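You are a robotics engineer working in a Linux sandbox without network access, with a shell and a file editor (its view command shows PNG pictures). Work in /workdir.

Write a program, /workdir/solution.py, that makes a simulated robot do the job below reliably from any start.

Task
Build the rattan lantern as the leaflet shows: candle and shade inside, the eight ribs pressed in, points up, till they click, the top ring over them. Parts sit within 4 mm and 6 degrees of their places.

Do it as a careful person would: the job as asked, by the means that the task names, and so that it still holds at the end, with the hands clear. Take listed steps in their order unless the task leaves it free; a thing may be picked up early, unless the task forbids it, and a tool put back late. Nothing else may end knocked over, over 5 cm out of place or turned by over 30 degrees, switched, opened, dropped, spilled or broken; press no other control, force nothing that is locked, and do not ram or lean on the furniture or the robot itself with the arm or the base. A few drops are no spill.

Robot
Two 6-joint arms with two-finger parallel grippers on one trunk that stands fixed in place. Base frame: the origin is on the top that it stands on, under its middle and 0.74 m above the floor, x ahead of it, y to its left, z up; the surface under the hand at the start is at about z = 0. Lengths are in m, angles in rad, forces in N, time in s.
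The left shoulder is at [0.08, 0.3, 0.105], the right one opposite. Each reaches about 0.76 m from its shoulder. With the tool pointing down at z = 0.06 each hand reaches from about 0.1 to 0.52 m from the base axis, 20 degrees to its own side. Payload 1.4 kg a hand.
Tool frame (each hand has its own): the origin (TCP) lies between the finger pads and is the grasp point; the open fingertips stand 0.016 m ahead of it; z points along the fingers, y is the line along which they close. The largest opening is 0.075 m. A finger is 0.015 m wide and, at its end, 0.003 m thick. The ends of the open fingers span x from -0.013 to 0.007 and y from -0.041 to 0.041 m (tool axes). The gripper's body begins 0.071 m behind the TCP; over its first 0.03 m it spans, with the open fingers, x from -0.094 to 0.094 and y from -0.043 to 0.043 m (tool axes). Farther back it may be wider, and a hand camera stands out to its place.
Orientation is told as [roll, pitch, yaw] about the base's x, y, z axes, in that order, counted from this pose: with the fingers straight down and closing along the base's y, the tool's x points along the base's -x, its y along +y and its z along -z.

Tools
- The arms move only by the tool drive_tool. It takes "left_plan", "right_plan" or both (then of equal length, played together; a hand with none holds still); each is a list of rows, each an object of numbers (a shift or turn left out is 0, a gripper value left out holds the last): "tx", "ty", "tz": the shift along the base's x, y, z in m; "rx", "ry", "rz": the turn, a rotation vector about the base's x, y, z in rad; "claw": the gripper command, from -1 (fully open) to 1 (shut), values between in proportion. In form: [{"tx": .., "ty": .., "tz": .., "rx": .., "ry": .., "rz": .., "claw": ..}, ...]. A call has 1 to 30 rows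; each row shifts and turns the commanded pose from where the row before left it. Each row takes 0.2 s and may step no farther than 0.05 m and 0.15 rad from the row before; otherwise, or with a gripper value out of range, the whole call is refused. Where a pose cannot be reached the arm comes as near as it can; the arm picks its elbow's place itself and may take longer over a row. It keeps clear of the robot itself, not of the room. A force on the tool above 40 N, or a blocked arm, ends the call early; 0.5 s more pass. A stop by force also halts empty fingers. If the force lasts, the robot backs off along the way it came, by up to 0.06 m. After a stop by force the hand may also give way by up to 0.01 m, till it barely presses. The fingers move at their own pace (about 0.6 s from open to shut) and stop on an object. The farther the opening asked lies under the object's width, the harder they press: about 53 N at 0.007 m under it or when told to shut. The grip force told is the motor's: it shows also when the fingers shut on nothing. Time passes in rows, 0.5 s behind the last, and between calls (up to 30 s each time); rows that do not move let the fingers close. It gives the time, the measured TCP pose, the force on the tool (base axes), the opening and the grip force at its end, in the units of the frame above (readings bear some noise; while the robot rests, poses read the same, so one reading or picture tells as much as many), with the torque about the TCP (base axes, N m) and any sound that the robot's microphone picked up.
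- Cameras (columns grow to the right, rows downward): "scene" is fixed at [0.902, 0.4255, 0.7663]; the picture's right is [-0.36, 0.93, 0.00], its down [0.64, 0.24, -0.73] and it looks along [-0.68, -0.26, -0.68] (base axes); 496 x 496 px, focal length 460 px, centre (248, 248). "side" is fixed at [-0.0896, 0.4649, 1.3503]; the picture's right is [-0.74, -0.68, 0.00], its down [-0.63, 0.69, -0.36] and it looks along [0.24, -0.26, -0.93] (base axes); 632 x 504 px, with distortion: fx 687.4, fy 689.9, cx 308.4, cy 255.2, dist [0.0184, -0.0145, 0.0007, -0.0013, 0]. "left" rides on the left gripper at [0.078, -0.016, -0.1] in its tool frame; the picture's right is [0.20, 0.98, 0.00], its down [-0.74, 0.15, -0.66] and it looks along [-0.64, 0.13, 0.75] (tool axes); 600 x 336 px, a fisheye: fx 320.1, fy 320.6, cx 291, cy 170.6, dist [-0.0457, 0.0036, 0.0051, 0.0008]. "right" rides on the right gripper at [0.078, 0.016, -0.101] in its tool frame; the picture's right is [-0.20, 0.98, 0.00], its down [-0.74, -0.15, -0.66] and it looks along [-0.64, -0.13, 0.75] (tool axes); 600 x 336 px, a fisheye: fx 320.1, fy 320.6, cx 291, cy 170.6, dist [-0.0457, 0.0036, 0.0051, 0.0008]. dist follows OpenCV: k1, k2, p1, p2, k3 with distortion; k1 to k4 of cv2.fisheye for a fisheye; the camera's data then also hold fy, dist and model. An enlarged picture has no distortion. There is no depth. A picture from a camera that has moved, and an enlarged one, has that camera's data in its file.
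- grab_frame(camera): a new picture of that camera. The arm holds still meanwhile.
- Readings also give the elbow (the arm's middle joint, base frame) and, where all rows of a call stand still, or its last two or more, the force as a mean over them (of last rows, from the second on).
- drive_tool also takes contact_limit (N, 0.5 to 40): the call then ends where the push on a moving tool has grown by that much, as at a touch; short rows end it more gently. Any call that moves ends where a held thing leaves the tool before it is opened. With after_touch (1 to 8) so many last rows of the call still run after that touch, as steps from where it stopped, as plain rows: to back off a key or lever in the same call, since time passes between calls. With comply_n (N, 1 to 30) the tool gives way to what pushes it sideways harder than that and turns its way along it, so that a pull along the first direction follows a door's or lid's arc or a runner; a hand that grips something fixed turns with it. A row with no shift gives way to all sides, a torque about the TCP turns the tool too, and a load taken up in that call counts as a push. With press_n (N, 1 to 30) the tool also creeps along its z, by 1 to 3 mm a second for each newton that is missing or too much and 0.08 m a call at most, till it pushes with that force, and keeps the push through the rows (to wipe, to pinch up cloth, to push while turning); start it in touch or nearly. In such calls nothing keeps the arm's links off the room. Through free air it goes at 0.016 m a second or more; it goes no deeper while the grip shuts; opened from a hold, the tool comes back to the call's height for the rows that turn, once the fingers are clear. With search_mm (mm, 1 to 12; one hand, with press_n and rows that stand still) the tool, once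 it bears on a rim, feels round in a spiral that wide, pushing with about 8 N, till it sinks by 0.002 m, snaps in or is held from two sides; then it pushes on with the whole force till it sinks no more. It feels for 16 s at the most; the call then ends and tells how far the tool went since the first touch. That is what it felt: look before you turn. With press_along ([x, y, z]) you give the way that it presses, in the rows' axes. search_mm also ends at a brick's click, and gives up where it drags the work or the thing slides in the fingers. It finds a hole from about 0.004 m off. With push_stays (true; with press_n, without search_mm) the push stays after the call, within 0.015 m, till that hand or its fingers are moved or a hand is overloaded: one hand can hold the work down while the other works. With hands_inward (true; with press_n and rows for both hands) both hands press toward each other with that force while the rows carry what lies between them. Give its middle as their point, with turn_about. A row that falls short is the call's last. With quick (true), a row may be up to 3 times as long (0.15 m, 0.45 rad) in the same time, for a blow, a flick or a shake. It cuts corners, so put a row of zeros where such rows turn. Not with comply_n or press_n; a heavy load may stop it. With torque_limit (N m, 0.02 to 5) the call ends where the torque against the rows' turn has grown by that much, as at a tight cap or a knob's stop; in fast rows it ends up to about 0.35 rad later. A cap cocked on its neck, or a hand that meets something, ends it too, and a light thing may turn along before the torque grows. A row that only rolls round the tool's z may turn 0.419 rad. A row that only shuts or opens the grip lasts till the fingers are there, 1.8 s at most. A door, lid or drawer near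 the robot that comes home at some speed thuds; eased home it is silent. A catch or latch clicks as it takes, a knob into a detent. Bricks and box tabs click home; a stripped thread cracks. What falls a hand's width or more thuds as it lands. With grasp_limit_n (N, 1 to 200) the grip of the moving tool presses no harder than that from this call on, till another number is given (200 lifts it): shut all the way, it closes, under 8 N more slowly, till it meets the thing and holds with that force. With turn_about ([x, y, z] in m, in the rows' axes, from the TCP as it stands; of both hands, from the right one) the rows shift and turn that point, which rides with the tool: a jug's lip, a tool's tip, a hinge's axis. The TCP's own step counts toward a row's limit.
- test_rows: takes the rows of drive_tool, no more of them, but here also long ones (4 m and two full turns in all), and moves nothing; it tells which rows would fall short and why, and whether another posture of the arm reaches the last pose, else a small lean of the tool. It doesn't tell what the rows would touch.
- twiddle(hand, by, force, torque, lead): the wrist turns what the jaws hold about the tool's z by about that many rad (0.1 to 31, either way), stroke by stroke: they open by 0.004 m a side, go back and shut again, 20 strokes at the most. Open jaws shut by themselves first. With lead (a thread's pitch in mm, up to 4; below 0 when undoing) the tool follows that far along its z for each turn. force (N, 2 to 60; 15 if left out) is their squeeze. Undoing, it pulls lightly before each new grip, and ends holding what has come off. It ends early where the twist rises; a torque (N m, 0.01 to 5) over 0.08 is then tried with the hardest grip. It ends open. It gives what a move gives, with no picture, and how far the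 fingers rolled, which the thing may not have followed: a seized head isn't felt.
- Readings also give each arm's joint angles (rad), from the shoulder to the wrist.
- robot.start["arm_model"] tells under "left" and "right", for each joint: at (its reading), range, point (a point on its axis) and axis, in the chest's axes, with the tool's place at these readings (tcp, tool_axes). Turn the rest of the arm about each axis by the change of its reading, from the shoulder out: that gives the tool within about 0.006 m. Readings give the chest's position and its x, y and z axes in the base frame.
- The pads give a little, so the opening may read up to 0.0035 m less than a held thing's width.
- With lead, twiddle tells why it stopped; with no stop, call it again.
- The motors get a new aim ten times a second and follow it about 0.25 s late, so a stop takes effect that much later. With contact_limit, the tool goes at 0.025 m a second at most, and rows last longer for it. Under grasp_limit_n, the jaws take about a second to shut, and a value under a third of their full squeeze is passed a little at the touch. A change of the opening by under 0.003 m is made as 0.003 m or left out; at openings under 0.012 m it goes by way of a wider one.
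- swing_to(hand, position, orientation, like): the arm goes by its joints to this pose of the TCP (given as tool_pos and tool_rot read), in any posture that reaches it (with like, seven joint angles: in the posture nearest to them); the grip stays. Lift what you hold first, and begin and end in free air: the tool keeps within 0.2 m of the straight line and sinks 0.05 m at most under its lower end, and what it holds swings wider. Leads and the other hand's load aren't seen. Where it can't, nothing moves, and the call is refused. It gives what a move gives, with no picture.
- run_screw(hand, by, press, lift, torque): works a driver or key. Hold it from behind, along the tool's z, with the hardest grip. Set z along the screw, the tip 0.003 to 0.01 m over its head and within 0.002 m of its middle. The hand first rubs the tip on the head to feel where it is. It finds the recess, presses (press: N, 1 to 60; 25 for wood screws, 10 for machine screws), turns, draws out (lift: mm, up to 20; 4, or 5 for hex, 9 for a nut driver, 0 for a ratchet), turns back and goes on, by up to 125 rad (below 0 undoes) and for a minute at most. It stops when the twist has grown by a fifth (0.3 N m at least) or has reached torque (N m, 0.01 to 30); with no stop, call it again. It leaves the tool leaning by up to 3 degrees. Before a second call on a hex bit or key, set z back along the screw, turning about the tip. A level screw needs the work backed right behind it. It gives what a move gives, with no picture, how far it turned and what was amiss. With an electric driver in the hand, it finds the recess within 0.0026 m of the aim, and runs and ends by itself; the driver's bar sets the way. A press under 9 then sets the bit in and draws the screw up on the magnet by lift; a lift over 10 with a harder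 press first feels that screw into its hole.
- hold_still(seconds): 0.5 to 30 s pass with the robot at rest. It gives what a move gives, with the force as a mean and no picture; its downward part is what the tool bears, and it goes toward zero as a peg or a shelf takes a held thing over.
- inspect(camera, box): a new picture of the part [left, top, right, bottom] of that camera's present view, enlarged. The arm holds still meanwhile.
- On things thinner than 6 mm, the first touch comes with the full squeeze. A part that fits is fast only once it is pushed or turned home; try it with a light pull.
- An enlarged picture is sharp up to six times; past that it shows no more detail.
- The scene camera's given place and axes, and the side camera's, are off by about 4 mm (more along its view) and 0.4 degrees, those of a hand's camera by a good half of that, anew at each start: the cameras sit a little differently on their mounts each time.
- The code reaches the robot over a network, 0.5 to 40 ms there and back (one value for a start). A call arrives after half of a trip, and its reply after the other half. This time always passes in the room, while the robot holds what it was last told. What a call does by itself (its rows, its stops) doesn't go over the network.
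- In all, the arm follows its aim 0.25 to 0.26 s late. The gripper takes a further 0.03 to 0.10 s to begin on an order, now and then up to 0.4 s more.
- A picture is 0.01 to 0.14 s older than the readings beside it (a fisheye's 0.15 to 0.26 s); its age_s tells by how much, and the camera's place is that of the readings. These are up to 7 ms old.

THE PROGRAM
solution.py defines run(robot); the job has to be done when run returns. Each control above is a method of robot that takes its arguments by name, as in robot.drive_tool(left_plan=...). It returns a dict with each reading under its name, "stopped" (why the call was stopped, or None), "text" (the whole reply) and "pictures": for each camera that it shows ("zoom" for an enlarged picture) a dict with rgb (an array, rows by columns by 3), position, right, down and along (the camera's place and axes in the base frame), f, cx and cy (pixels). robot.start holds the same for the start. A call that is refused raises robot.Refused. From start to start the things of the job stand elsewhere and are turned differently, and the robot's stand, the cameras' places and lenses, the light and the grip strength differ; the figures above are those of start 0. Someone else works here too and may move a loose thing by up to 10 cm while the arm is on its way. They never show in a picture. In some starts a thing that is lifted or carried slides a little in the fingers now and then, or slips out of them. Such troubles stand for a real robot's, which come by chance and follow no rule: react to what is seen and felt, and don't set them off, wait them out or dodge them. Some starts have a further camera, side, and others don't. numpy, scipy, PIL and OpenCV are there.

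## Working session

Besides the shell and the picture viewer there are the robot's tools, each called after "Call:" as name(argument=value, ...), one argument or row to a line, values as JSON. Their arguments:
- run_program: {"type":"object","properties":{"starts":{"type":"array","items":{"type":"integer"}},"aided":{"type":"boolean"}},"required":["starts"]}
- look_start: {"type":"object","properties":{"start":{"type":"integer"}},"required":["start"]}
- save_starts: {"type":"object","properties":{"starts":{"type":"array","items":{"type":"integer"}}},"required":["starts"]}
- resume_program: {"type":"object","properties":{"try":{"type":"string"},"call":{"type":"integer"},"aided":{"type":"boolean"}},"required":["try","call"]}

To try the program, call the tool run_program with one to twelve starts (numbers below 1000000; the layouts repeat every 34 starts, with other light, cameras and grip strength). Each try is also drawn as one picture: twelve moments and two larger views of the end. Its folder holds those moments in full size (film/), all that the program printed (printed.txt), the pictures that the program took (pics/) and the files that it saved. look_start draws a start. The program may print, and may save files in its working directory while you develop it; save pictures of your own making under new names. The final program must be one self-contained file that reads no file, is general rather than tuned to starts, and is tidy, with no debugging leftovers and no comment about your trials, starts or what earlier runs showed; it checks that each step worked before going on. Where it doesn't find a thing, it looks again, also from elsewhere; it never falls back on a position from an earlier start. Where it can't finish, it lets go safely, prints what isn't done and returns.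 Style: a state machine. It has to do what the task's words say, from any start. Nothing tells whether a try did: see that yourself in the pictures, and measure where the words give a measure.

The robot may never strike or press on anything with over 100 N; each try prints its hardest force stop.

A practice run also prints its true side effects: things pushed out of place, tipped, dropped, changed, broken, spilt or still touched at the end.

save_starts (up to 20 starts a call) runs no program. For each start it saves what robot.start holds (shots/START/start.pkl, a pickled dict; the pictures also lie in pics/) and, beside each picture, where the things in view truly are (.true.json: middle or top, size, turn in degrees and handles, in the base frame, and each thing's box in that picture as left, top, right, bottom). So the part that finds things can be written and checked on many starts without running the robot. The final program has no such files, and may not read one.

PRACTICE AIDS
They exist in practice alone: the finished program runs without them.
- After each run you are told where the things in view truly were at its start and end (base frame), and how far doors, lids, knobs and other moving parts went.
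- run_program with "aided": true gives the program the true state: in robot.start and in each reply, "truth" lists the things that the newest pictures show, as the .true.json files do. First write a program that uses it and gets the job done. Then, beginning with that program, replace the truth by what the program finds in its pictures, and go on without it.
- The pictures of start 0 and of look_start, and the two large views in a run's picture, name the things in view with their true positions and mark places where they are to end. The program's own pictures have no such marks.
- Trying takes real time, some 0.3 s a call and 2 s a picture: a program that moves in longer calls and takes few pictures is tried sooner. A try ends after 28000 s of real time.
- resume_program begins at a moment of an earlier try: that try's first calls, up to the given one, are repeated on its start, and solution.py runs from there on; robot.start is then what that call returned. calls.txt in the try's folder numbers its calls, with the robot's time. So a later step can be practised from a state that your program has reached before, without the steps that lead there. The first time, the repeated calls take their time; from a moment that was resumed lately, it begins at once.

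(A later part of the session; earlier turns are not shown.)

View /workdir/v/a.png

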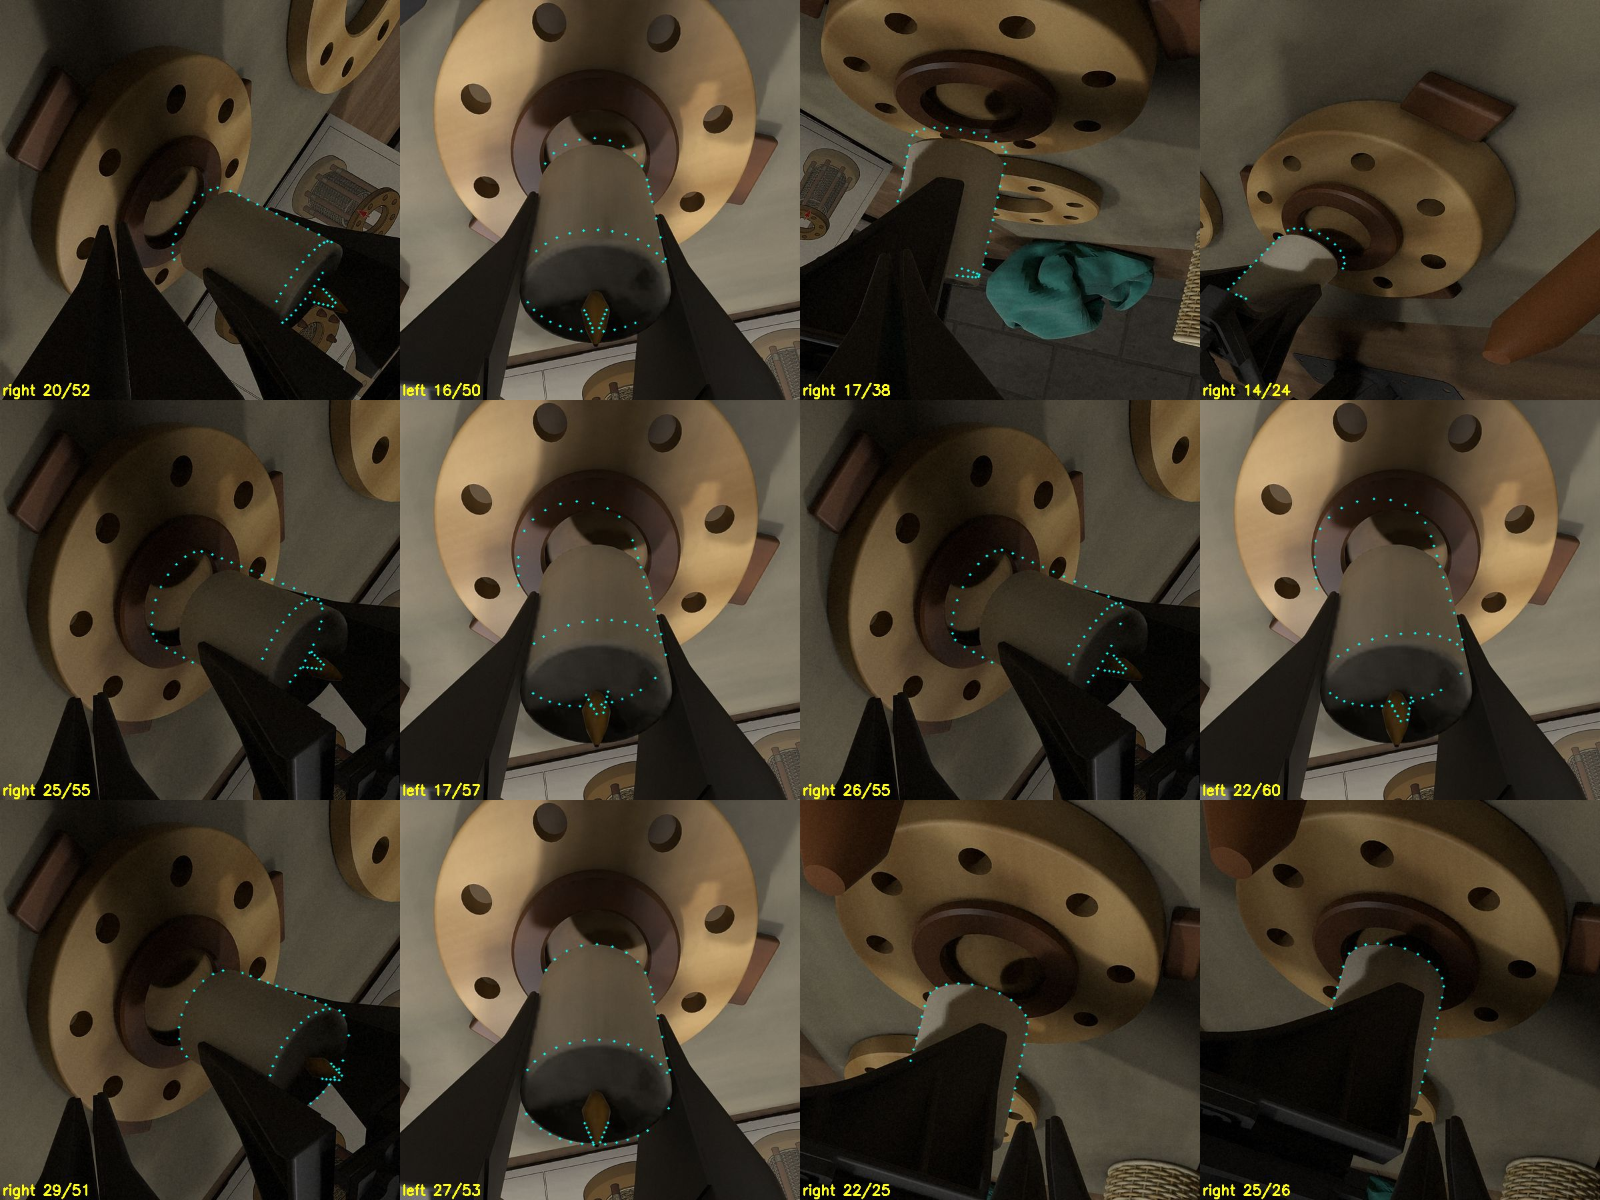

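```bash
cd /workdir && ls && wc -l src/*.py && cat build.sh && cat dev/opt.py && cat src/a_geom.py src/b1_space.py
```

```text
build.sh
dev
pics
runs
shots
solution.py
src
start0
state
v
   136 src/a_geom.py
    77 src/b1_space.py
   350 src/b_view.py
   154 src/b_wkit.py
   131 src/b_xfind.py
   192 src/c_arm.py
   361 src/d_rig.py
   351 src/e_plan.py
   272 src/f_sight.py
   342 src/g_job.py
  2366 total
#!/bin/bash
# usage: build.sh [extra files appended]
cd /workdir; cat src/*.py "$@" > solution.py
_OPT.update(VIEWS=True,NOSIDE=True)
from contextlib import suppress
from copy import copy
from dataclasses import dataclass
from functools import cached_property
from typing import Callable

import cv2
import numpy as np
from scipy.sparse.csgraph import dijkstra

AHEAD, LEFT, UP = np.eye(3)
TOOL_DOWN = np.diag([-1.0, 1.0, -1.0])
CROSSING = -np.cross(np.eye(3)[:, None], np.eye(3)).reshape(3, 9)
rad = np.radians
norm = np.linalg.norm


# ---------------------------------------------------------------- geometry

def turn(v):
    """Rotation matrix of a rotation vector, or of each in an array."""
    v = np.asarray(v, float)
    if v.ndim == 1:
        return cv2.Rodrigues(v)[0]
    angle, K = norm(v, axis=-1)[..., None, None], skew(unit(v))
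    return np.eye(3) + np.sin(angle) * K + (1 - np.cos(angle)) * K @ K


def about(axis, angle):
    return turn(np.asarray(angle, float)[..., None] * axis)


def turn_of(R):
    """Rotation vector of a rotation matrix."""
    v = np.array([R[2, 1] - R[1, 2], R[0, 2] - R[2, 0], R[1, 0] - R[0, 1]]) / 2
    s, c = norm(v), (np.trace(R) - 1) / 2
    if c < -0.99:
        return cv2.Rodrigues(R)[0].ravel()
    return v if s < 1e-9 else v * np.arctan2(s, c) / s


def from_rpy(rpy):
    return about(UP, rpy[2]) @ about(LEFT, rpy[1]) @ about(AHEAD, rpy[0]) @ TOOL_DOWN


def squared_up(M):
    U, _, V = np.linalg.svd(np.asarray(M, float))
    return U @ V


def unit(v):
    return v / (norm(v, axis=-1, keepdims=True) + 1e-12)


def skew(v):
    return (v @ CROSSING).reshape(v.shape + (3,))


def heading(a):
    a = np.asarray(a, float)
    return np.stack([np.cos(a), np.sin(a), 0 * a], -1)


def bearing(v):
    return np.arctan2(v[..., 1], v[..., 0])


def wrap(a, period=2 * np.pi):
    return (a + period / 2) % period - period / 2


def swing(a, b):
    """The least rotation that takes direction a to direction b."""
    return about(unit(np.cross(a, b + 1e-9)), angle_between(a, b))


def angle_between(a, b):
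    return np.arctan2(norm(np.cross(a, b), axis=-1), (a * b).sum(-1))


def grid(*ranges):
    """Every combination of these values, as flat arrays."""
    return [a.ravel() for a in np.meshgrid(*ranges, indexing="ij")]


class Pose:
    """A place p with axes R (columns), or an array of such."""

    def __init__(self, p, R=np.eye(3)):
        self.p, self.R = np.array(p, float), R
        if self.p.shape[:-1] != R.shape[:-2]:
            shape = np.broadcast_shapes(self.p.shape[:-1], R.shape[:-2])
            self.p, self.R = np.broadcast_to(p, shape + (3,)), np.broadcast_to(R, shape + (3, 3))

    def __matmul__(self, other):
        return Pose(self.p + (self.R @ other.p[..., None])[..., 0], self.R @ other.R)

    def __getitem__(self, index):
        return Pose(self.p[index], self.R[index])

    @property
    def inverse(self):
        return Pose(-(self.p[..., None, :] @ self.R)[..., 0, :], self.R.swapaxes(-1, -2))

    @property
    def z(self):
        return self.R[..., 2]

    @property
    def tilt(self):
        return angle_between(self.z, UP)

    def at(self, local):
        local = np.asarray(local, float)
        return (self.p if local.ndim == 1 else self.p[..., None, :]) + local @ self.R.swapaxes(-1, -2)

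    def local(self, points):
        return (np.asarray(points, float) - self.p) @ self.R

    def shifted(self, d):
        return Pose(self.p + d, self.R)

    def nudged(self, x):
        return Pose(self.p + x[..., :3], turn(x[..., 3:]) @ self.R)

    def gap(self, other):
        """The shift and turn that take this pose to the other."""
        return np.concatenate([other.p - self.p, turn_of(other.R @ self.R.T)])


def tool_axes(azimuth, lean, roll=0.0, sideways=0.0):
    """Fingers down, rolled, then leaned so that they point forward along the azimuth."""
    return (about(UP, azimuth) @ about(-LEFT, lean) @ about(AHEAD, sideways) @ about(UP, roll)
            @ TOOL_DOWN)


# ---------------------------------------------------------------- solids
# Each tells how far points lie from it, and which points it hides from an eye.

class Drum:
    """A cylinder along its pose's z, or with a bore a tube."""

    def __init__(self, pose, radius, low, high, bore=None):
        self.pose, self.radius, self.low, self.high, self.bore = pose, radius, low, high, bore

    def distance(self, points):
        local = self.pose.local(points)
        r = np.hypot(local[..., 0], local[..., 1])
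        out = r - self.radius if self.bore is None else np.maximum(r - self.radius, self.bore - r)
        beyond = np.maximum(self.low - local[..., 2], local[..., 2] - self.high)
        return np.where((out > 0) & (beyond > 0), np.hypot(out, beyond), np.maximum(out, beyond))

    def hides(self, points, eye):
        start = self.pose.local(points)
        ray = self.pose.local(eye) - start
        ends = (np.array([self.low, self.high]) - start[..., 2:]) / (ray[..., 2:] + 1e-12)
        enter, leave = np.maximum(ends.min(-1), 0), np.minimum(ends.max(-1), 1)

        def radius_at(t):
            return norm(start[..., :2] + t[..., None] * ray[..., :2], axis=-1)

        nearest = -(start * ray)[..., :2].sum(-1) / ((ray[..., :2] ** 2).sum(-1) + 1e-12)
        crossing = (leave > enter) & (radius_at(np.clip(nearest, enter, leave)) < self.radius)
        return crossing & (np.maximum(radius_at(enter), radius_at(leave)) > (self.bore or 0))


class Block:
    def __init__(self, pose, low, high):
        self.pose, self.corners = pose, np.array([low, high], float)

    def distance(self, points):
        local = self.pose.local(points)
        out = np.maximum(self.corners[0] - local, local - self.corners[1])
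        return norm(np.maximum(out, 0), axis=-1) + np.minimum(out.max(-1), 0)

    def hides(self, points, eye):
        start = self.pose.local(points)
        ray = self.pose.local(eye) - start + 1e-12
        first, second = ((corner - start) / ray for corner in self.corners)
        enter, leave = np.minimum(first, second).max(-1), np.maximum(first, second).min(-1)
        return np.minimum(leave, 1) > np.maximum(enter, 0)


class Balls:
    def __init__(self, centres, radii):
        self.centres, self.radii = centres, radii

    def squares(self, points):
        return ((points ** 2).sum(-1, keepdims=True) - 2 * points @ self.centres.T
                + (self.centres ** 2).sum(1))

    def distance(self, points):
        return (np.sqrt(np.abs(self.squares(points))) - self.radii).min(-1)

    def hides(self, points, eye):
        """The last stretch to the eye is left out: that is the camera's own housing."""
        ray, length = unit(eye - points), norm(eye - points, axis=-1, keepdims=True)
        along = ray @ self.centres.T - (ray * points).sum(-1, keepdims=True)
        t = np.clip(along, 0, length - 0.04)
        return (self.squares(points) - 2 * t * along + t * t < (self.radii + 0.003) ** 2).any(-1)


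def nearest(solids, points):
    return np.min([solid.distance(points) for solid in solids], axis=0)


def hidden_by(solids, points, eye):
    hidden = np.zeros((points - eye).shape[:-1], bool)
    for solid in solids:
        hidden |= solid.hides(points, eye)
    return hidden
```

```bash
cd /workdir && cat src/b_view.py src/b_wkit.py
```

```text
# ---------------------------------------------------------------- pictures

# Mixes of the logarithms of red, green and blue.
LIGHT, RED, WARM, BROWN, WHITE, PALE = range(6)
CHANNELS = np.array([[0.5, 0.5, 0], [2.5, -2.5, 0], [1.2, 0.3, -1.5], [2, -1, -1],
                     [-1.5, -0.4, 2.4], [-2, 1.2, 1]], np.float32)


def camera_pose(picture):
    axes = np.transpose([picture["right"], picture["down"], picture["along"]])
    return Pose(picture["position"], squared_up(axes))


def sample(image, uv):
    """The image's values at an array of places."""
    flat = np.asarray(uv, np.float32).reshape(-1, 2)
    count = len(flat)
    flat = np.resize(flat, (count // 1024 + 1, 1024, 2))
    values = cv2.remap(image, flat, None, cv2.INTER_LINEAR, borderMode=cv2.BORDER_REPLICATE)
    return values.reshape(-1, *image.shape[2:])[:count].reshape(uv.shape[:-1] + image.shape[2:])


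class Lens:
    def __init__(self, picture):
        self.size = np.array(picture["rgb"].shape[1::-1])
        self.f = np.array([picture["f"], picture.get("fy", picture["f"])])
        self.centre = np.array([picture["cx"], picture["cy"]]) - 0.5
        self.dist, self.model = picture.get("dist"), picture.get("model")

    def project(self, local):
        xy, z, k = local[..., :2], local[..., 2:], self.dist
        if self.model == "fisheye":
            r = norm(xy, axis=-1, keepdims=True) + 1e-12
            t = np.minimum(np.arctan2(r, z), 1.4)
            xy = xy / r * t * np.polyval([k[3], k[2], k[1], k[0], 1], t * t)
        else:
            xy = xy / np.maximum(z, 1e-3)
            if k is not None:
                r2 = np.minimum((xy ** 2).sum(-1, keepdims=True), 1.5)
                slant = np.array([k[3], k[2]])
                xy = (xy * (np.polyval([k[4], k[1], k[0], 1], r2) + 2 * (xy @ slant)[..., None])
                      + r2 * slant)
        return xy * self.f + self.centre

    def ray(self, uv):
        """The direction in which a pixel looks."""
        xy = np.zeros(uv.shape)
        for _ in range(3):
            xy += (uv - self.project(self.ideal_ray(xy))) / self.f
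        return self.ideal_ray(xy)

    def ideal_ray(self, xy):
        r = norm(xy, axis=-1, keepdims=True)
        t = r if self.model == "fisheye" else np.arctan(r)
        return np.concatenate([unit(xy) * np.sin(t), np.cos(t)], -1)

    def inside(self, uv, margin=2):
        return ((uv >= margin) & (uv <= self.size - 1 - margin)).all(-1)


class View:
    """A picture, the best guess of its camera's pose with its covariance, and the arms in it."""

    def __init__(self, name, picture, pose, doubt, angles, arms):
        self.name, self.pose, self.doubt, self.angles, self.arms = name, pose, doubt, angles, arms
        self.rgb, self.lens = picture["rgb"], Lens(picture)
        self.log = np.log(cv2.GaussianBlur(self.rgb.astype(np.float32), (0, 0), 0.6) + 8)

    @property
    def tint(self):
        red, green, blue = cv2.split(self.log)
        return np.dstack([red - green, green - blue, green])

    @cached_property
    def clear(self):
        return self.free_of(self.arms, 5)

    def free_of(self, solids, step):
        """A picture that is 0 where one of the solids lies along the line of sight, else 1."""
        size = self.lens.size
        centres = [(np.arange(n) + 0.5) * side / n - 0.5 for side, n in zip(size, size // step)]
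        ends = self.pose.at(3 * self.lens.ray(np.dstack(np.meshgrid(*centres))))
        return cv2.resize(np.uint8(~hidden_by(solids, ends, self.pose.p)), tuple(size))

    def project(self, points, pose=None):
        return self.lens.project((pose or self.pose).local(points))

    def blur_at(self, point):
        """How far off, by the camera's doubt and the pixels' size, it may show a point."""
        lever = lever_of(point[None], self.pose.p)[0]
        return np.hypot(np.sqrt(np.trace(lever @ self.doubt @ lever.T) / 3),
                        norm(point - self.pose.p) / self.lens.f[0])

    def slopes(self, channel, blur, uv):
        """A channel's gradient at these places, scaled so that a step of height h reads h."""
        blur, flat, size = max(blur, 1.0), uv.reshape(-1, 2), self.lens.size
        low = np.clip(flat.min(0) - 3 * blur - 2, 0, size - 4).astype(int)
        high = np.clip(flat.max(0) + 3 * blur + 3, low + 4, size).astype(int)
        patch = cv2.transform(self.log[low[1]:high[1], low[0]:high[0]], CHANNELS[channel][None])
        smooth = cv2.GaussianBlur(patch, (0, 0), blur)
        gradient = cv2.merge([cv2.Sobel(smooth, -1, *way, ksize=1) for way in ((1, 0), (0, 1))])
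        return sample(gradient, uv - low) * (1.25 * np.hypot(blur, 1.0))


# ---------------------------------------------------------------- fitting outlines

class Edge:
    """Points of an outline, across which a channel rises (sign 1), falls (-1) or just changes (0)."""

    def __init__(self, points, along, outward, channel, sign, slack=0.0003):
        self.points, self.channel, self.sign, self.slack = points, channel, sign, slack
        self.along = np.broadcast_to(along, points.shape)
        self.outward = np.broadcast_to(outward, points.shape)

    def only(self, keep):
        return Edge(self.points[keep], self.along[keep], self.outward[keep],
                    self.channel, self.sign, self.slack)


def circle(pose, radius, height, count, *look):
    out = heading(np.arange(count) * 2 * np.pi / count)
    return Edge(pose.at(radius * out + height * UP), np.cross(UP, out) @ pose.R.T, out @ pose.R.T, *look)


def arc(pose, radius, height, count, eye, near, *look):
    """The half of a circle that faces the eye (near), or the other half."""
    edge = circle(pose, radius, height, count, *look)
    facing = (edge.outward * unit(eye - edge.points)).sum(1)
    return edge.only(facing > 0.1 if near else facing < -0.1)


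def collar(pose, radius, height, count, eye, near, way, *look):
    """An arc that is crossed along the cylinder, upward (way 1) or downward (-1)."""
    edge = arc(pose, radius, height, count, eye, near, *look)
    return Edge(edge.points, edge.along, way * pose.z, *look)


def end(pose, radius, height, count, eye, way, *look):
    """The outline of a cylinder's upper (way 1) or lower (-1) end."""
    turned_away = way * (pose.local(eye)[2] - height) < 0
    return collar(pose, radius, height, count, eye, turned_away, way, *look)


def flanks(pose, radii, heights, count, eye, *look):
    """The two straight sides of a cylinder or cone as the eye sees them."""
    local, radii = pose.local(eye), np.broadcast_to(radii, 2)
    level = radii[0] + (radii[1] - radii[0]) * (local[2] - heights[0]) / (heights[1] - heights[0])
    spread = np.arccos(np.clip(level / norm(local[:2]), -0.95, 0.95))
    edges = []
    for out in heading(bearing(local) + np.array([-spread, spread])):
        low, high = pose.at(np.outer(radii, out) + np.outer(heights, UP))
        edges.append(Edge(np.linspace(low, high, count), unit(high - low), pose.R @ out, *look))
    return edges


def padded(edge, thickness, eye):
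    """The outline of a round wire that is laid along the edge, on its outward side."""
    across = unit(np.cross(edge.along, eye - edge.points))
    across *= np.sign((across * edge.outward).sum(1, keepdims=True))
    return Edge(edge.points + thickness * across, edge.along, across, edge.channel, edge.sign, edge.slack)


def root_of(covariance):
    values, vectors = np.linalg.eigh(covariance)
    return vectors * np.sqrt(np.maximum(values, 0))


def spread_of(xy=0.0, z=0.0, tilt=0.0, spin=0.0):
    return np.diag([xy, xy, z, tilt, tilt, spin]) ** 2


def lever_of(points, centre):
    """How points move with a shift and a turn about the centre."""
    turning = np.cross(np.eye(3)[:, None], points - centre).transpose(1, 2, 0)
    return np.concatenate([np.broadcast_to(np.eye(3), turning.shape), turning], 2)


def carrier(source, point):
    """Tells a shift and turn about the source as one about the point."""
    return np.vstack([lever_of(point[None], source)[0], np.eye(6)[3:]])


def carried_to(doubt, source, point):
    return carrier(source, point) @ doubt @ carrier(source, point).T


class Trace:
    """An edge as it should appear in one view, linear in the unknowns of a fit."""

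    def __init__(self, index, view, edge, eye, motion, mask):
        self.index, self.view, self.edge, self.mask = index, view, edge, mask
        self.uv = view.project(edge.points, eye)
        moved = view.project(edge.points + 1e-5 * np.eye(3)[:, None], eye)
        gain = ((moved - self.uv) / 1e-5).transpose(1, 2, 0)
        along = unit(np.einsum("nij,nj->ni", gain, edge.along))
        normal = along[:, ::-1] * [1, -1]
        side = np.einsum("ni,nij,nj->n", normal, gain, edge.outward)
        self.normal = normal * ((edge.sign or 1) * np.sign(side))[:, None]
        self.scale = norm(np.einsum("ni,nij->nj", normal, gain), axis=1).mean()
        self.J = gain @ motion

    def rows(self, size):
        """How far each point moves across the edge, in metres, with each unknown."""
        rows, eye = np.zeros((len(self.uv), size)), 6 * self.index + 6
        rows[:, np.r_[:6, eye:eye + 6]] = np.einsum("ni,nij->nj", self.normal, self.J) / self.scale
        return rows

    def contrast(self, uv, blur):
        slopes = self.view.slopes(self.edge.channel, blur, uv)
        contrast = (slopes * self.normal).sum(-1) * self.view.lens.inside(uv)
        if self.edge.sign == 0:
            contrast = 0.7 * np.abs(contrast)
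        return contrast if self.mask is None else contrast * sample(self.mask, uv)

    def scores(self, steps, blur):
        shifts = (steps @ self.J.reshape(-1, steps.shape[1]).T).reshape(len(steps), -1, 2)
        contrast = self.contrast(self.uv + shifts, blur * self.scale)
        return np.maximum(np.tanh(contrast / 0.2), -0.3).sum(1)

    def offsets(self, width):
        """Per point, how far off (in metres) the best edge lies, and its contrast."""
        pixels = max(width * self.scale, 2.5)
        s = np.linspace(-pixels, pixels, 21)
        profile = self.contrast(self.uv + s[:, None, None] * self.normal, pixels / 4)
        k = np.clip((profile * (1 - 0.4 * (s / pixels) ** 2)[:, None]).argmax(0), 1, 19)
        before, peak, after = (profile[k + d, np.arange(len(k))] for d in (-1, 0, 1))
        fine = (before - after) / np.minimum(2 * (before - 2 * peak + after), -1e-9)
        offset = (s[k] + np.clip(fine, -2, 2) * (s[1] - s[0])) / self.scale
        return offset, np.where(np.abs(fine) < 2, peak, 0)


class Fit:
    """Finds a shape's pose in some views, while the cameras may shift within their doubt.

    shape(pose, eye) lists the edges that an eye at that place sees. The arms and the solids
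    may hide some of them; where the twins of the shape show, the pictures are ignored.
    """

    def __init__(self, views, shape, pose, doubt, solids=(), twins=(), grain=0.003):
        self.views, self.shape, self.solids, self.guess = views, shape, list(solids), pose
        self.masks = [view.free_of(twins, 4) if twins else None for view in views]
        self.roots = [root_of(doubt)] + [root_of(view.doubt) for view in views]
        self.u = np.zeros(6 * len(self.roots))
        self.search(grain)
        for width in (0.7, 0.4, 0.25, 0.2):
            self.refine(width * grain)
        self.pose = self.poses()[0]

    def poses(self):
        guesses = [self.guess] + [view.pose for view in self.views]
        return [guess.nudged(root @ u)
                for guess, root, u in zip(guesses, self.roots, self.u.reshape(-1, 6))]

    def traces(self, shape=None):
        pose, *eyes = self.poses()
        found = []
        for k, (view, eye, mask) in enumerate(zip(self.views, eyes, self.masks)):
            edges = (shape or self.shape)(pose, eye.p)
            points = np.vstack([edge.points for edge in edges])
            uv = view.project(points, eye)
            visible = view.lens.inside(uv) & ~hidden_by(view.arms + self.solids, points, eye.p)
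            if mask is not None:
                visible &= sample(mask, uv) > 0.5
            for edge, keep in zip(edges, np.split(visible, np.cumsum([len(e.points) for e in edges]))):
                if keep.sum() < 3:
                    continue
                edge = edge.only(keep)
                motion = np.dstack([lever_of(edge.points, pose.p) @ self.roots[0],
                                    -lever_of(edge.points, eye.p) @ self.roots[k + 1]])
                found.append(Trace(k, view, edge, eye, motion, mask))
        return found

    def search(self, grain):
        """Draw many poses, keep those that the edges favour, and narrow down on them."""
        random, size = np.random.default_rng(0), len(self.u)
        tries = min(len(self.views), 5)
        best, firmness, count = self.u[None], 0.7 * np.eye(size), 3000
        for blur, kept in ((1.0, 60), (0.7, 30), (0.5, 15), (0.35, 8), (0.25, 1)):
            traces = self.traces()
            if not traces:
                return
            # Each pose is tried with several shifts of each camera, and keeps the best of them.
            noise = random.standard_normal((int(count / tries ** 0.7), size))
            cloud = best[np.arange(len(noise)) % len(best)] + noise @ root_of(np.linalg.inv(firmness)).T
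            cloud = np.tile(np.vstack([best, cloud]), (tries, 1, 1))
            wobble = root_of(np.linalg.inv(firmness[6:, 6:]))
            cloud[1:, :, 6:] += random.standard_normal(cloud[1:, :, 6:].shape) @ wobble.T
            cloud = cloud.reshape(tries, -1, len(self.roots), 6)
            merits = -0.002 * (cloud ** 2).sum(-1) / np.r_[1, [len(self.views)] * len(self.views)]
            points = sum(len(trace.uv) for trace in traces)
            for t in traces:
                steps = (cloud - self.u.reshape(-1, 6))[:, :, [0, t.index + 1]].reshape(-1, 12)
                merits[..., t.index + 1] += t.scores(steps, blur * grain).reshape(tries, -1) / points
            cloud = np.take_along_axis(cloud, merits.argmax(0)[None, ..., None], 0).reshape(-1, size)
            best, count = cloud[np.argsort(-merits.max(0).sum(-1))[:kept]], 900
            self.u = best[0]
            across = np.vstack([trace.rows(size) for trace in traces])
            firmness = across.T @ across / points / (0.35 * blur * grain) ** 2 + 4 * np.eye(size)

    def refine(self, width):
        traces, size = self.traces(), len(self.u)
        self.H, self.b = np.zeros((size, size)), np.zeros(size)
        self.seen, self.expected = np.zeros((2, len(self.views)))
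        if traces:
            rows, offsets, weights, widths, owner = [], [], [], [], []
            for t in traces:
                offset, contrast = t.offsets(width)
                slack = np.hypot(t.edge.slack, 0.5 / t.scale)
                rows.append(t.rows(size))
                offsets.append(offset)
                clear = np.clip(contrast / 0.05 - 1, 0, 1)
                weights.append([clear, clear * min(1, 8 / len(offset)) / slack ** 2])
                widths.append(np.full(len(offset), max(width / 2, slack)))
                owner.append(np.full(len(offset), t.index))
            rows, offsets, widths, owner = map(np.concatenate, (rows, offsets, widths, owner))
            clear, weights = np.concatenate(weights, axis=1)
            step = np.zeros(size)
            for _ in range(4):
                misfit = (offsets - rows @ step) / widths
                w = weights / (1 + misfit ** 2) ** 2
                self.H, pull = (rows.T * w) @ rows, (rows.T * w) @ offsets
                step = np.linalg.solve(self.H + np.eye(size), pull - self.u)
            self.b = pull + self.H @ self.u
            self.u = self.u + step
            seen = clear * (np.abs(misfit) < 1.5)
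            self.seen, self.expected = (np.bincount(owner, w, len(self.views)) for w in (seen, None))
        firmness = self.H + np.eye(size)
        self.doubt = self.roots[0] @ np.linalg.inv(firmness)[:6, :6] @ self.roots[0].T
        self.eye_doubts = [root @ np.linalg.inv(firmness[k:k + 6, k:k + 6]) @ root.T
                           for k, root in zip(range(6, size, 6), self.roots[1:])]
        self.support = self.seen.sum() / max(self.expected.sum(), 30)
        self.supports = np.sort(self.seen / np.maximum(self.expected, 30))[::-1]

    @property
    def proof(self):
        """The share of the outline that shows in the three best views."""
        return self.supports[:3].sum() / 3

    def boldness(self, mark):
        """How strongly a mark on the shape stands out; middling where it is out of sight."""
        contrasts = [trace.offsets(0.002)[1] for trace in self.traces(mark)]
        return np.clip(np.concatenate([[0.25] * 3, *contrasts]), 0, 1).mean()

    def sighting(self):
        """What the only view alone says of its camera: a pose and its information."""
        H, back = self.H[6:, 6:], np.linalg.inv(self.roots[1])
        u = np.linalg.solve(H + 1e-3 * np.eye(6), self.b[6:])
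        return self.views[0].pose.nudged(self.roots[1] @ u), back.T @ H @ back


# ---------------------------------------------------------------- the kit
# A part's pose is the middle of its underside, with z along its axis.

BOARD = 0.009
BASE_RADIUS, BASE_HEIGHT, BASE_HOLE, HOLE_DEPTH = 0.074, 0.0215, 0.00625, 0.013
COLLAR_INNER, COLLAR_OUTER, COLLAR_HEIGHT = 0.0239, 0.0384, 0.0057
HOLES = 0.057 * heading(np.arange(8) * np.pi / 4)
CANDLE_RADIUS, CANDLE_HEIGHT, FLAME_TOP = 0.023, 0.058, 0.075
SHADE_RIM, SHADE_WIRE, SHADE_HEIGHT = 0.043, 0.0025, 0.105
RIB_RADIUS, RIB_LENGTH, RIB_SHOULDER, RIB_POINT = 0.00585, 0.149, 0.14, 0.0027
RIB_BAND = (0.0295, 0.0437)
RING_RADIUS, RING_BORE, RING_HEIGHT, RING_HOLE = 0.074, 0.036, 0.016, 0.0067


def base_shape(pose, eye):
    top, rim = BASE_HEIGHT, BASE_HEIGHT + COLLAR_HEIGHT
    return [*(circle(pose @ Pose(hole), BASE_HOLE, top, 16, LIGHT, 1, 0.0002) for hole in HOLES),
            arc(pose, COLLAR_OUTER, rim, 48, eye, False, RED, -1),
            arc(pose, COLLAR_INNER, rim, 32, eye, True, RED, 1),
            arc(pose, BASE_RADIUS - 0.0002, top - 0.0007, 64, eye, False, WARM, -1),
            arc(pose, BASE_RADIUS, 0.0006, 48, eye, True, WARM, -1, 0.0005)]


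def flame(pose, eye):
    body = Drum(pose, CANDLE_RADIUS, 0, CANDLE_HEIGHT)
    edges = flanks(pose, (0.0034, 0.001), (FLAME_TOP - 0.009, FLAME_TOP - 0.002), 5, eye, WHITE, 1)
    return [edge.only(~body.hides(edge.points, eye)) for edge in edges]


def candle_shape(pose, eye):
    """Faces that are turned up are bright; the others may be darker than the board."""
    bevel, lying, above = 0.0015, pose.tilt > 1, pose.local(eye)[2] - CANDLE_HEIGHT
    rim = CANDLE_RADIUS - bevel, CANDLE_HEIGHT - bevel
    edges = [padded(end(pose, *rim, 36, eye, 1, WHITE, 0 if lying else -1), bevel, eye),
             end(pose, CANDLE_RADIUS - 0.0003, 0, 24, eye, -1, WHITE, 0),
             *flanks(pose, CANDLE_RADIUS, (0.004, CANDLE_HEIGHT - 0.006), 10, eye, WHITE, 0),
             *flame(pose, eye)]
    if above > 0:
        edges.append(collar(pose, CANDLE_RADIUS - 0.0005, CANDLE_HEIGHT - 0.0005, 36, eye, True, -1,
                            LIGHT, 0 if lying else -1, 0.0007))
    return edges


def shade_shape(pose, eye):
    """Its rims are lighter than what is round them, unless it lies and they are in shadow."""
    rims, look = [], (LIGHT, 0 if pose.tilt > 1 else -1)
    for way, height in (-1, SHADE_WIRE), (1, SHADE_HEIGHT - SHADE_WIRE):
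        if way * (pose.local(eye)[2] - height) > 0:
            outer = circle(pose, SHADE_RIM, height, 40, *look)
            rims += outer, Edge(outer.points, outer.along, -outer.outward, *look)
        else:
            rims.append(end(pose, SHADE_RIM, height, 40, eye, way, *look, 0.0008))
    weave = SHADE_RIM + SHADE_WIRE - 0.0003, (0.01, SHADE_HEIGHT - 0.01)
    return [*(padded(rim, SHADE_WIRE, eye) for rim in rims), *flanks(pose, *weave, 14, eye, WARM, -1, 0.0006)]


def rib_band(pose, eye):
    return [collar(pose, RIB_RADIUS, RIB_BAND[0], 16, eye, True, 1, PALE, 1, 0.0005),
            collar(pose, RIB_RADIUS + 0.0003, RIB_BAND[1], 16, eye, True, 1, PALE, -1, 0.0005)]


def rib_waist(pose, eye):
    heights = HOLE_DEPTH + 0.002, RIB_BAND[0] - 0.002
    return rib_band(pose, eye) + flanks(pose, RIB_RADIUS, heights, 6, eye, BROWN, -1)


def rib_shape(pose, eye):
    look = eye, BROWN, -1
    return [*rib_waist(pose, eye),
            end(pose, RIB_RADIUS, 0, 16, eye, -1, BROWN, -1, 0.0005),
            end(pose, RIB_POINT, RIB_LENGTH, 12, eye, 1, BROWN, -1),
            *flanks(pose, RIB_RADIUS, (0.001, HOLE_DEPTH), 5, *look),
            *flanks(pose, RIB_RADIUS, (RIB_BAND[1] + 0.003, 0.09), 9, *look),
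            *flanks(pose, RIB_RADIUS, (0.094, RIB_SHOULDER - 0.002), 9, *look),
            *flanks(pose, (RIB_RADIUS, RIB_POINT), (RIB_SHOULDER, RIB_LENGTH), 4, *look)]


def ring_shape(pose, eye):
    if pose.local(eye)[2] < RING_HEIGHT / 2:
        pose = RING.flipped(pose)
    low, high = 0.0012, RING_HEIGHT - 0.0012
    return [*(circle(pose @ Pose(hole), RING_HOLE, RING_HEIGHT, 12, LIGHT, 1, 0.0002) for hole in HOLES),
            arc(pose, RING_RADIUS, high, 64, eye, False, WARM, -1),
            arc(pose, RING_RADIUS, low, 48, eye, True, WARM, -1),
            arc(pose, RING_BORE, high, 40, eye, True, WARM, 1),
            arc(pose, RING_BORE, low, 40, eye, False, WARM, 1)]


@dataclass(eq=False)
class Kind:
    """What a sort of part looks like.

    tint bounds its colour against the board's: log red over green, green over blue, and green.
    Between the heights in band it has another colour; more than lit under its top it is in shadow.
    spin is the doubt of its turn about its axis when it is first seen, if that matters.
    mark is the part of its shape that tells its ends apart, if they differ.
    """
    name: str
    shape: Callable
    radius: float
    height: float
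    tint: list
    bore: float = None
    band: tuple = (0, 0)
    spin: float = 0.0
    lit: float = 9.0
    mark: Callable = None

    def solid(self, pose, margin=0.0):
        bore = self.bore and self.bore - margin
        return Drum(pose, self.radius + margin, -margin, self.height + margin, bore)

    def bulk(self, pose):
        """What it fills as seen from most sides: a deep tube looks solid."""
        return Drum(pose, self.radius, 0, self.height, self.bore if self.height < self.radius else None)

    def middle(self, pose):
        return pose.at(self.height / 2 * UP)

    def flipped(self, pose):
        return pose @ Pose(self.height * UP, about(AHEAD, np.pi))

    def rightness(self, fit):
        """How much bolder its mark shows where the fit has it than end over end."""
        if self.mark is None:
            return 0.0
        return fit.boldness(self.mark) - fit.boldness(lambda pose, eye: self.mark(self.flipped(pose), eye))

    def rims(self, pose, heights=None):
        """Points round it at these heights, or at its ends."""
        angle, height = grid(np.arange(8) * np.pi / 4, (0, self.height) if heights is None else heights)
        return pose.at(self.radius * heading(angle) + height[:, None] * UP)

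    def balls(self, pose):
        """It as balls (x, y, z, radius)."""
        radius = 0.01 if self.bore else self.radius
        heights = np.linspace(radius / 2, self.height - radius / 2, int(self.height / 2.5 / radius) + 2)
        around = np.arange(16) * np.pi / 8 if self.bore else [0]
        angle, height = grid(around, heights)
        centres = (self.radius - radius / 2) * bool(self.bore) * heading(angle) + height[:, None] * UP
        return np.c_[pose.at(centres), np.full(len(centres), radius)]


WOOD = [(0.02, 0.24), (0.07, 0.6), (-0.5, 9)]
BASE = Kind("base", base_shape, BASE_RADIUS, BASE_HEIGHT, WOOD, spin=0.25)
CANDLE = Kind("candle", candle_shape, CANDLE_RADIUS, CANDLE_HEIGHT,
              [(-0.16, 0.05), (-0.3, -0.03), (-0.2, 9)], lit=0.016, mark=flame)
SHADE = Kind("shade", shade_shape, SHADE_RIM + SHADE_WIRE, SHADE_HEIGHT,
             [(-0.06, 0.16), (0.07, 0.6), (-9, 9)], bore=SHADE_RIM - SHADE_WIRE)
RIB = Kind("rib", rib_shape, RIB_RADIUS, RIB_LENGTH,
           [(0.22, 9), (0.14, 9), (-9, 0.2)], band=RIB_BAND, mark=rib_band)
RING = Kind("ring", ring_shape, RING_RADIUS, RING_HEIGHT, WOOD, bore=RING_BORE, spin=0.25)
```

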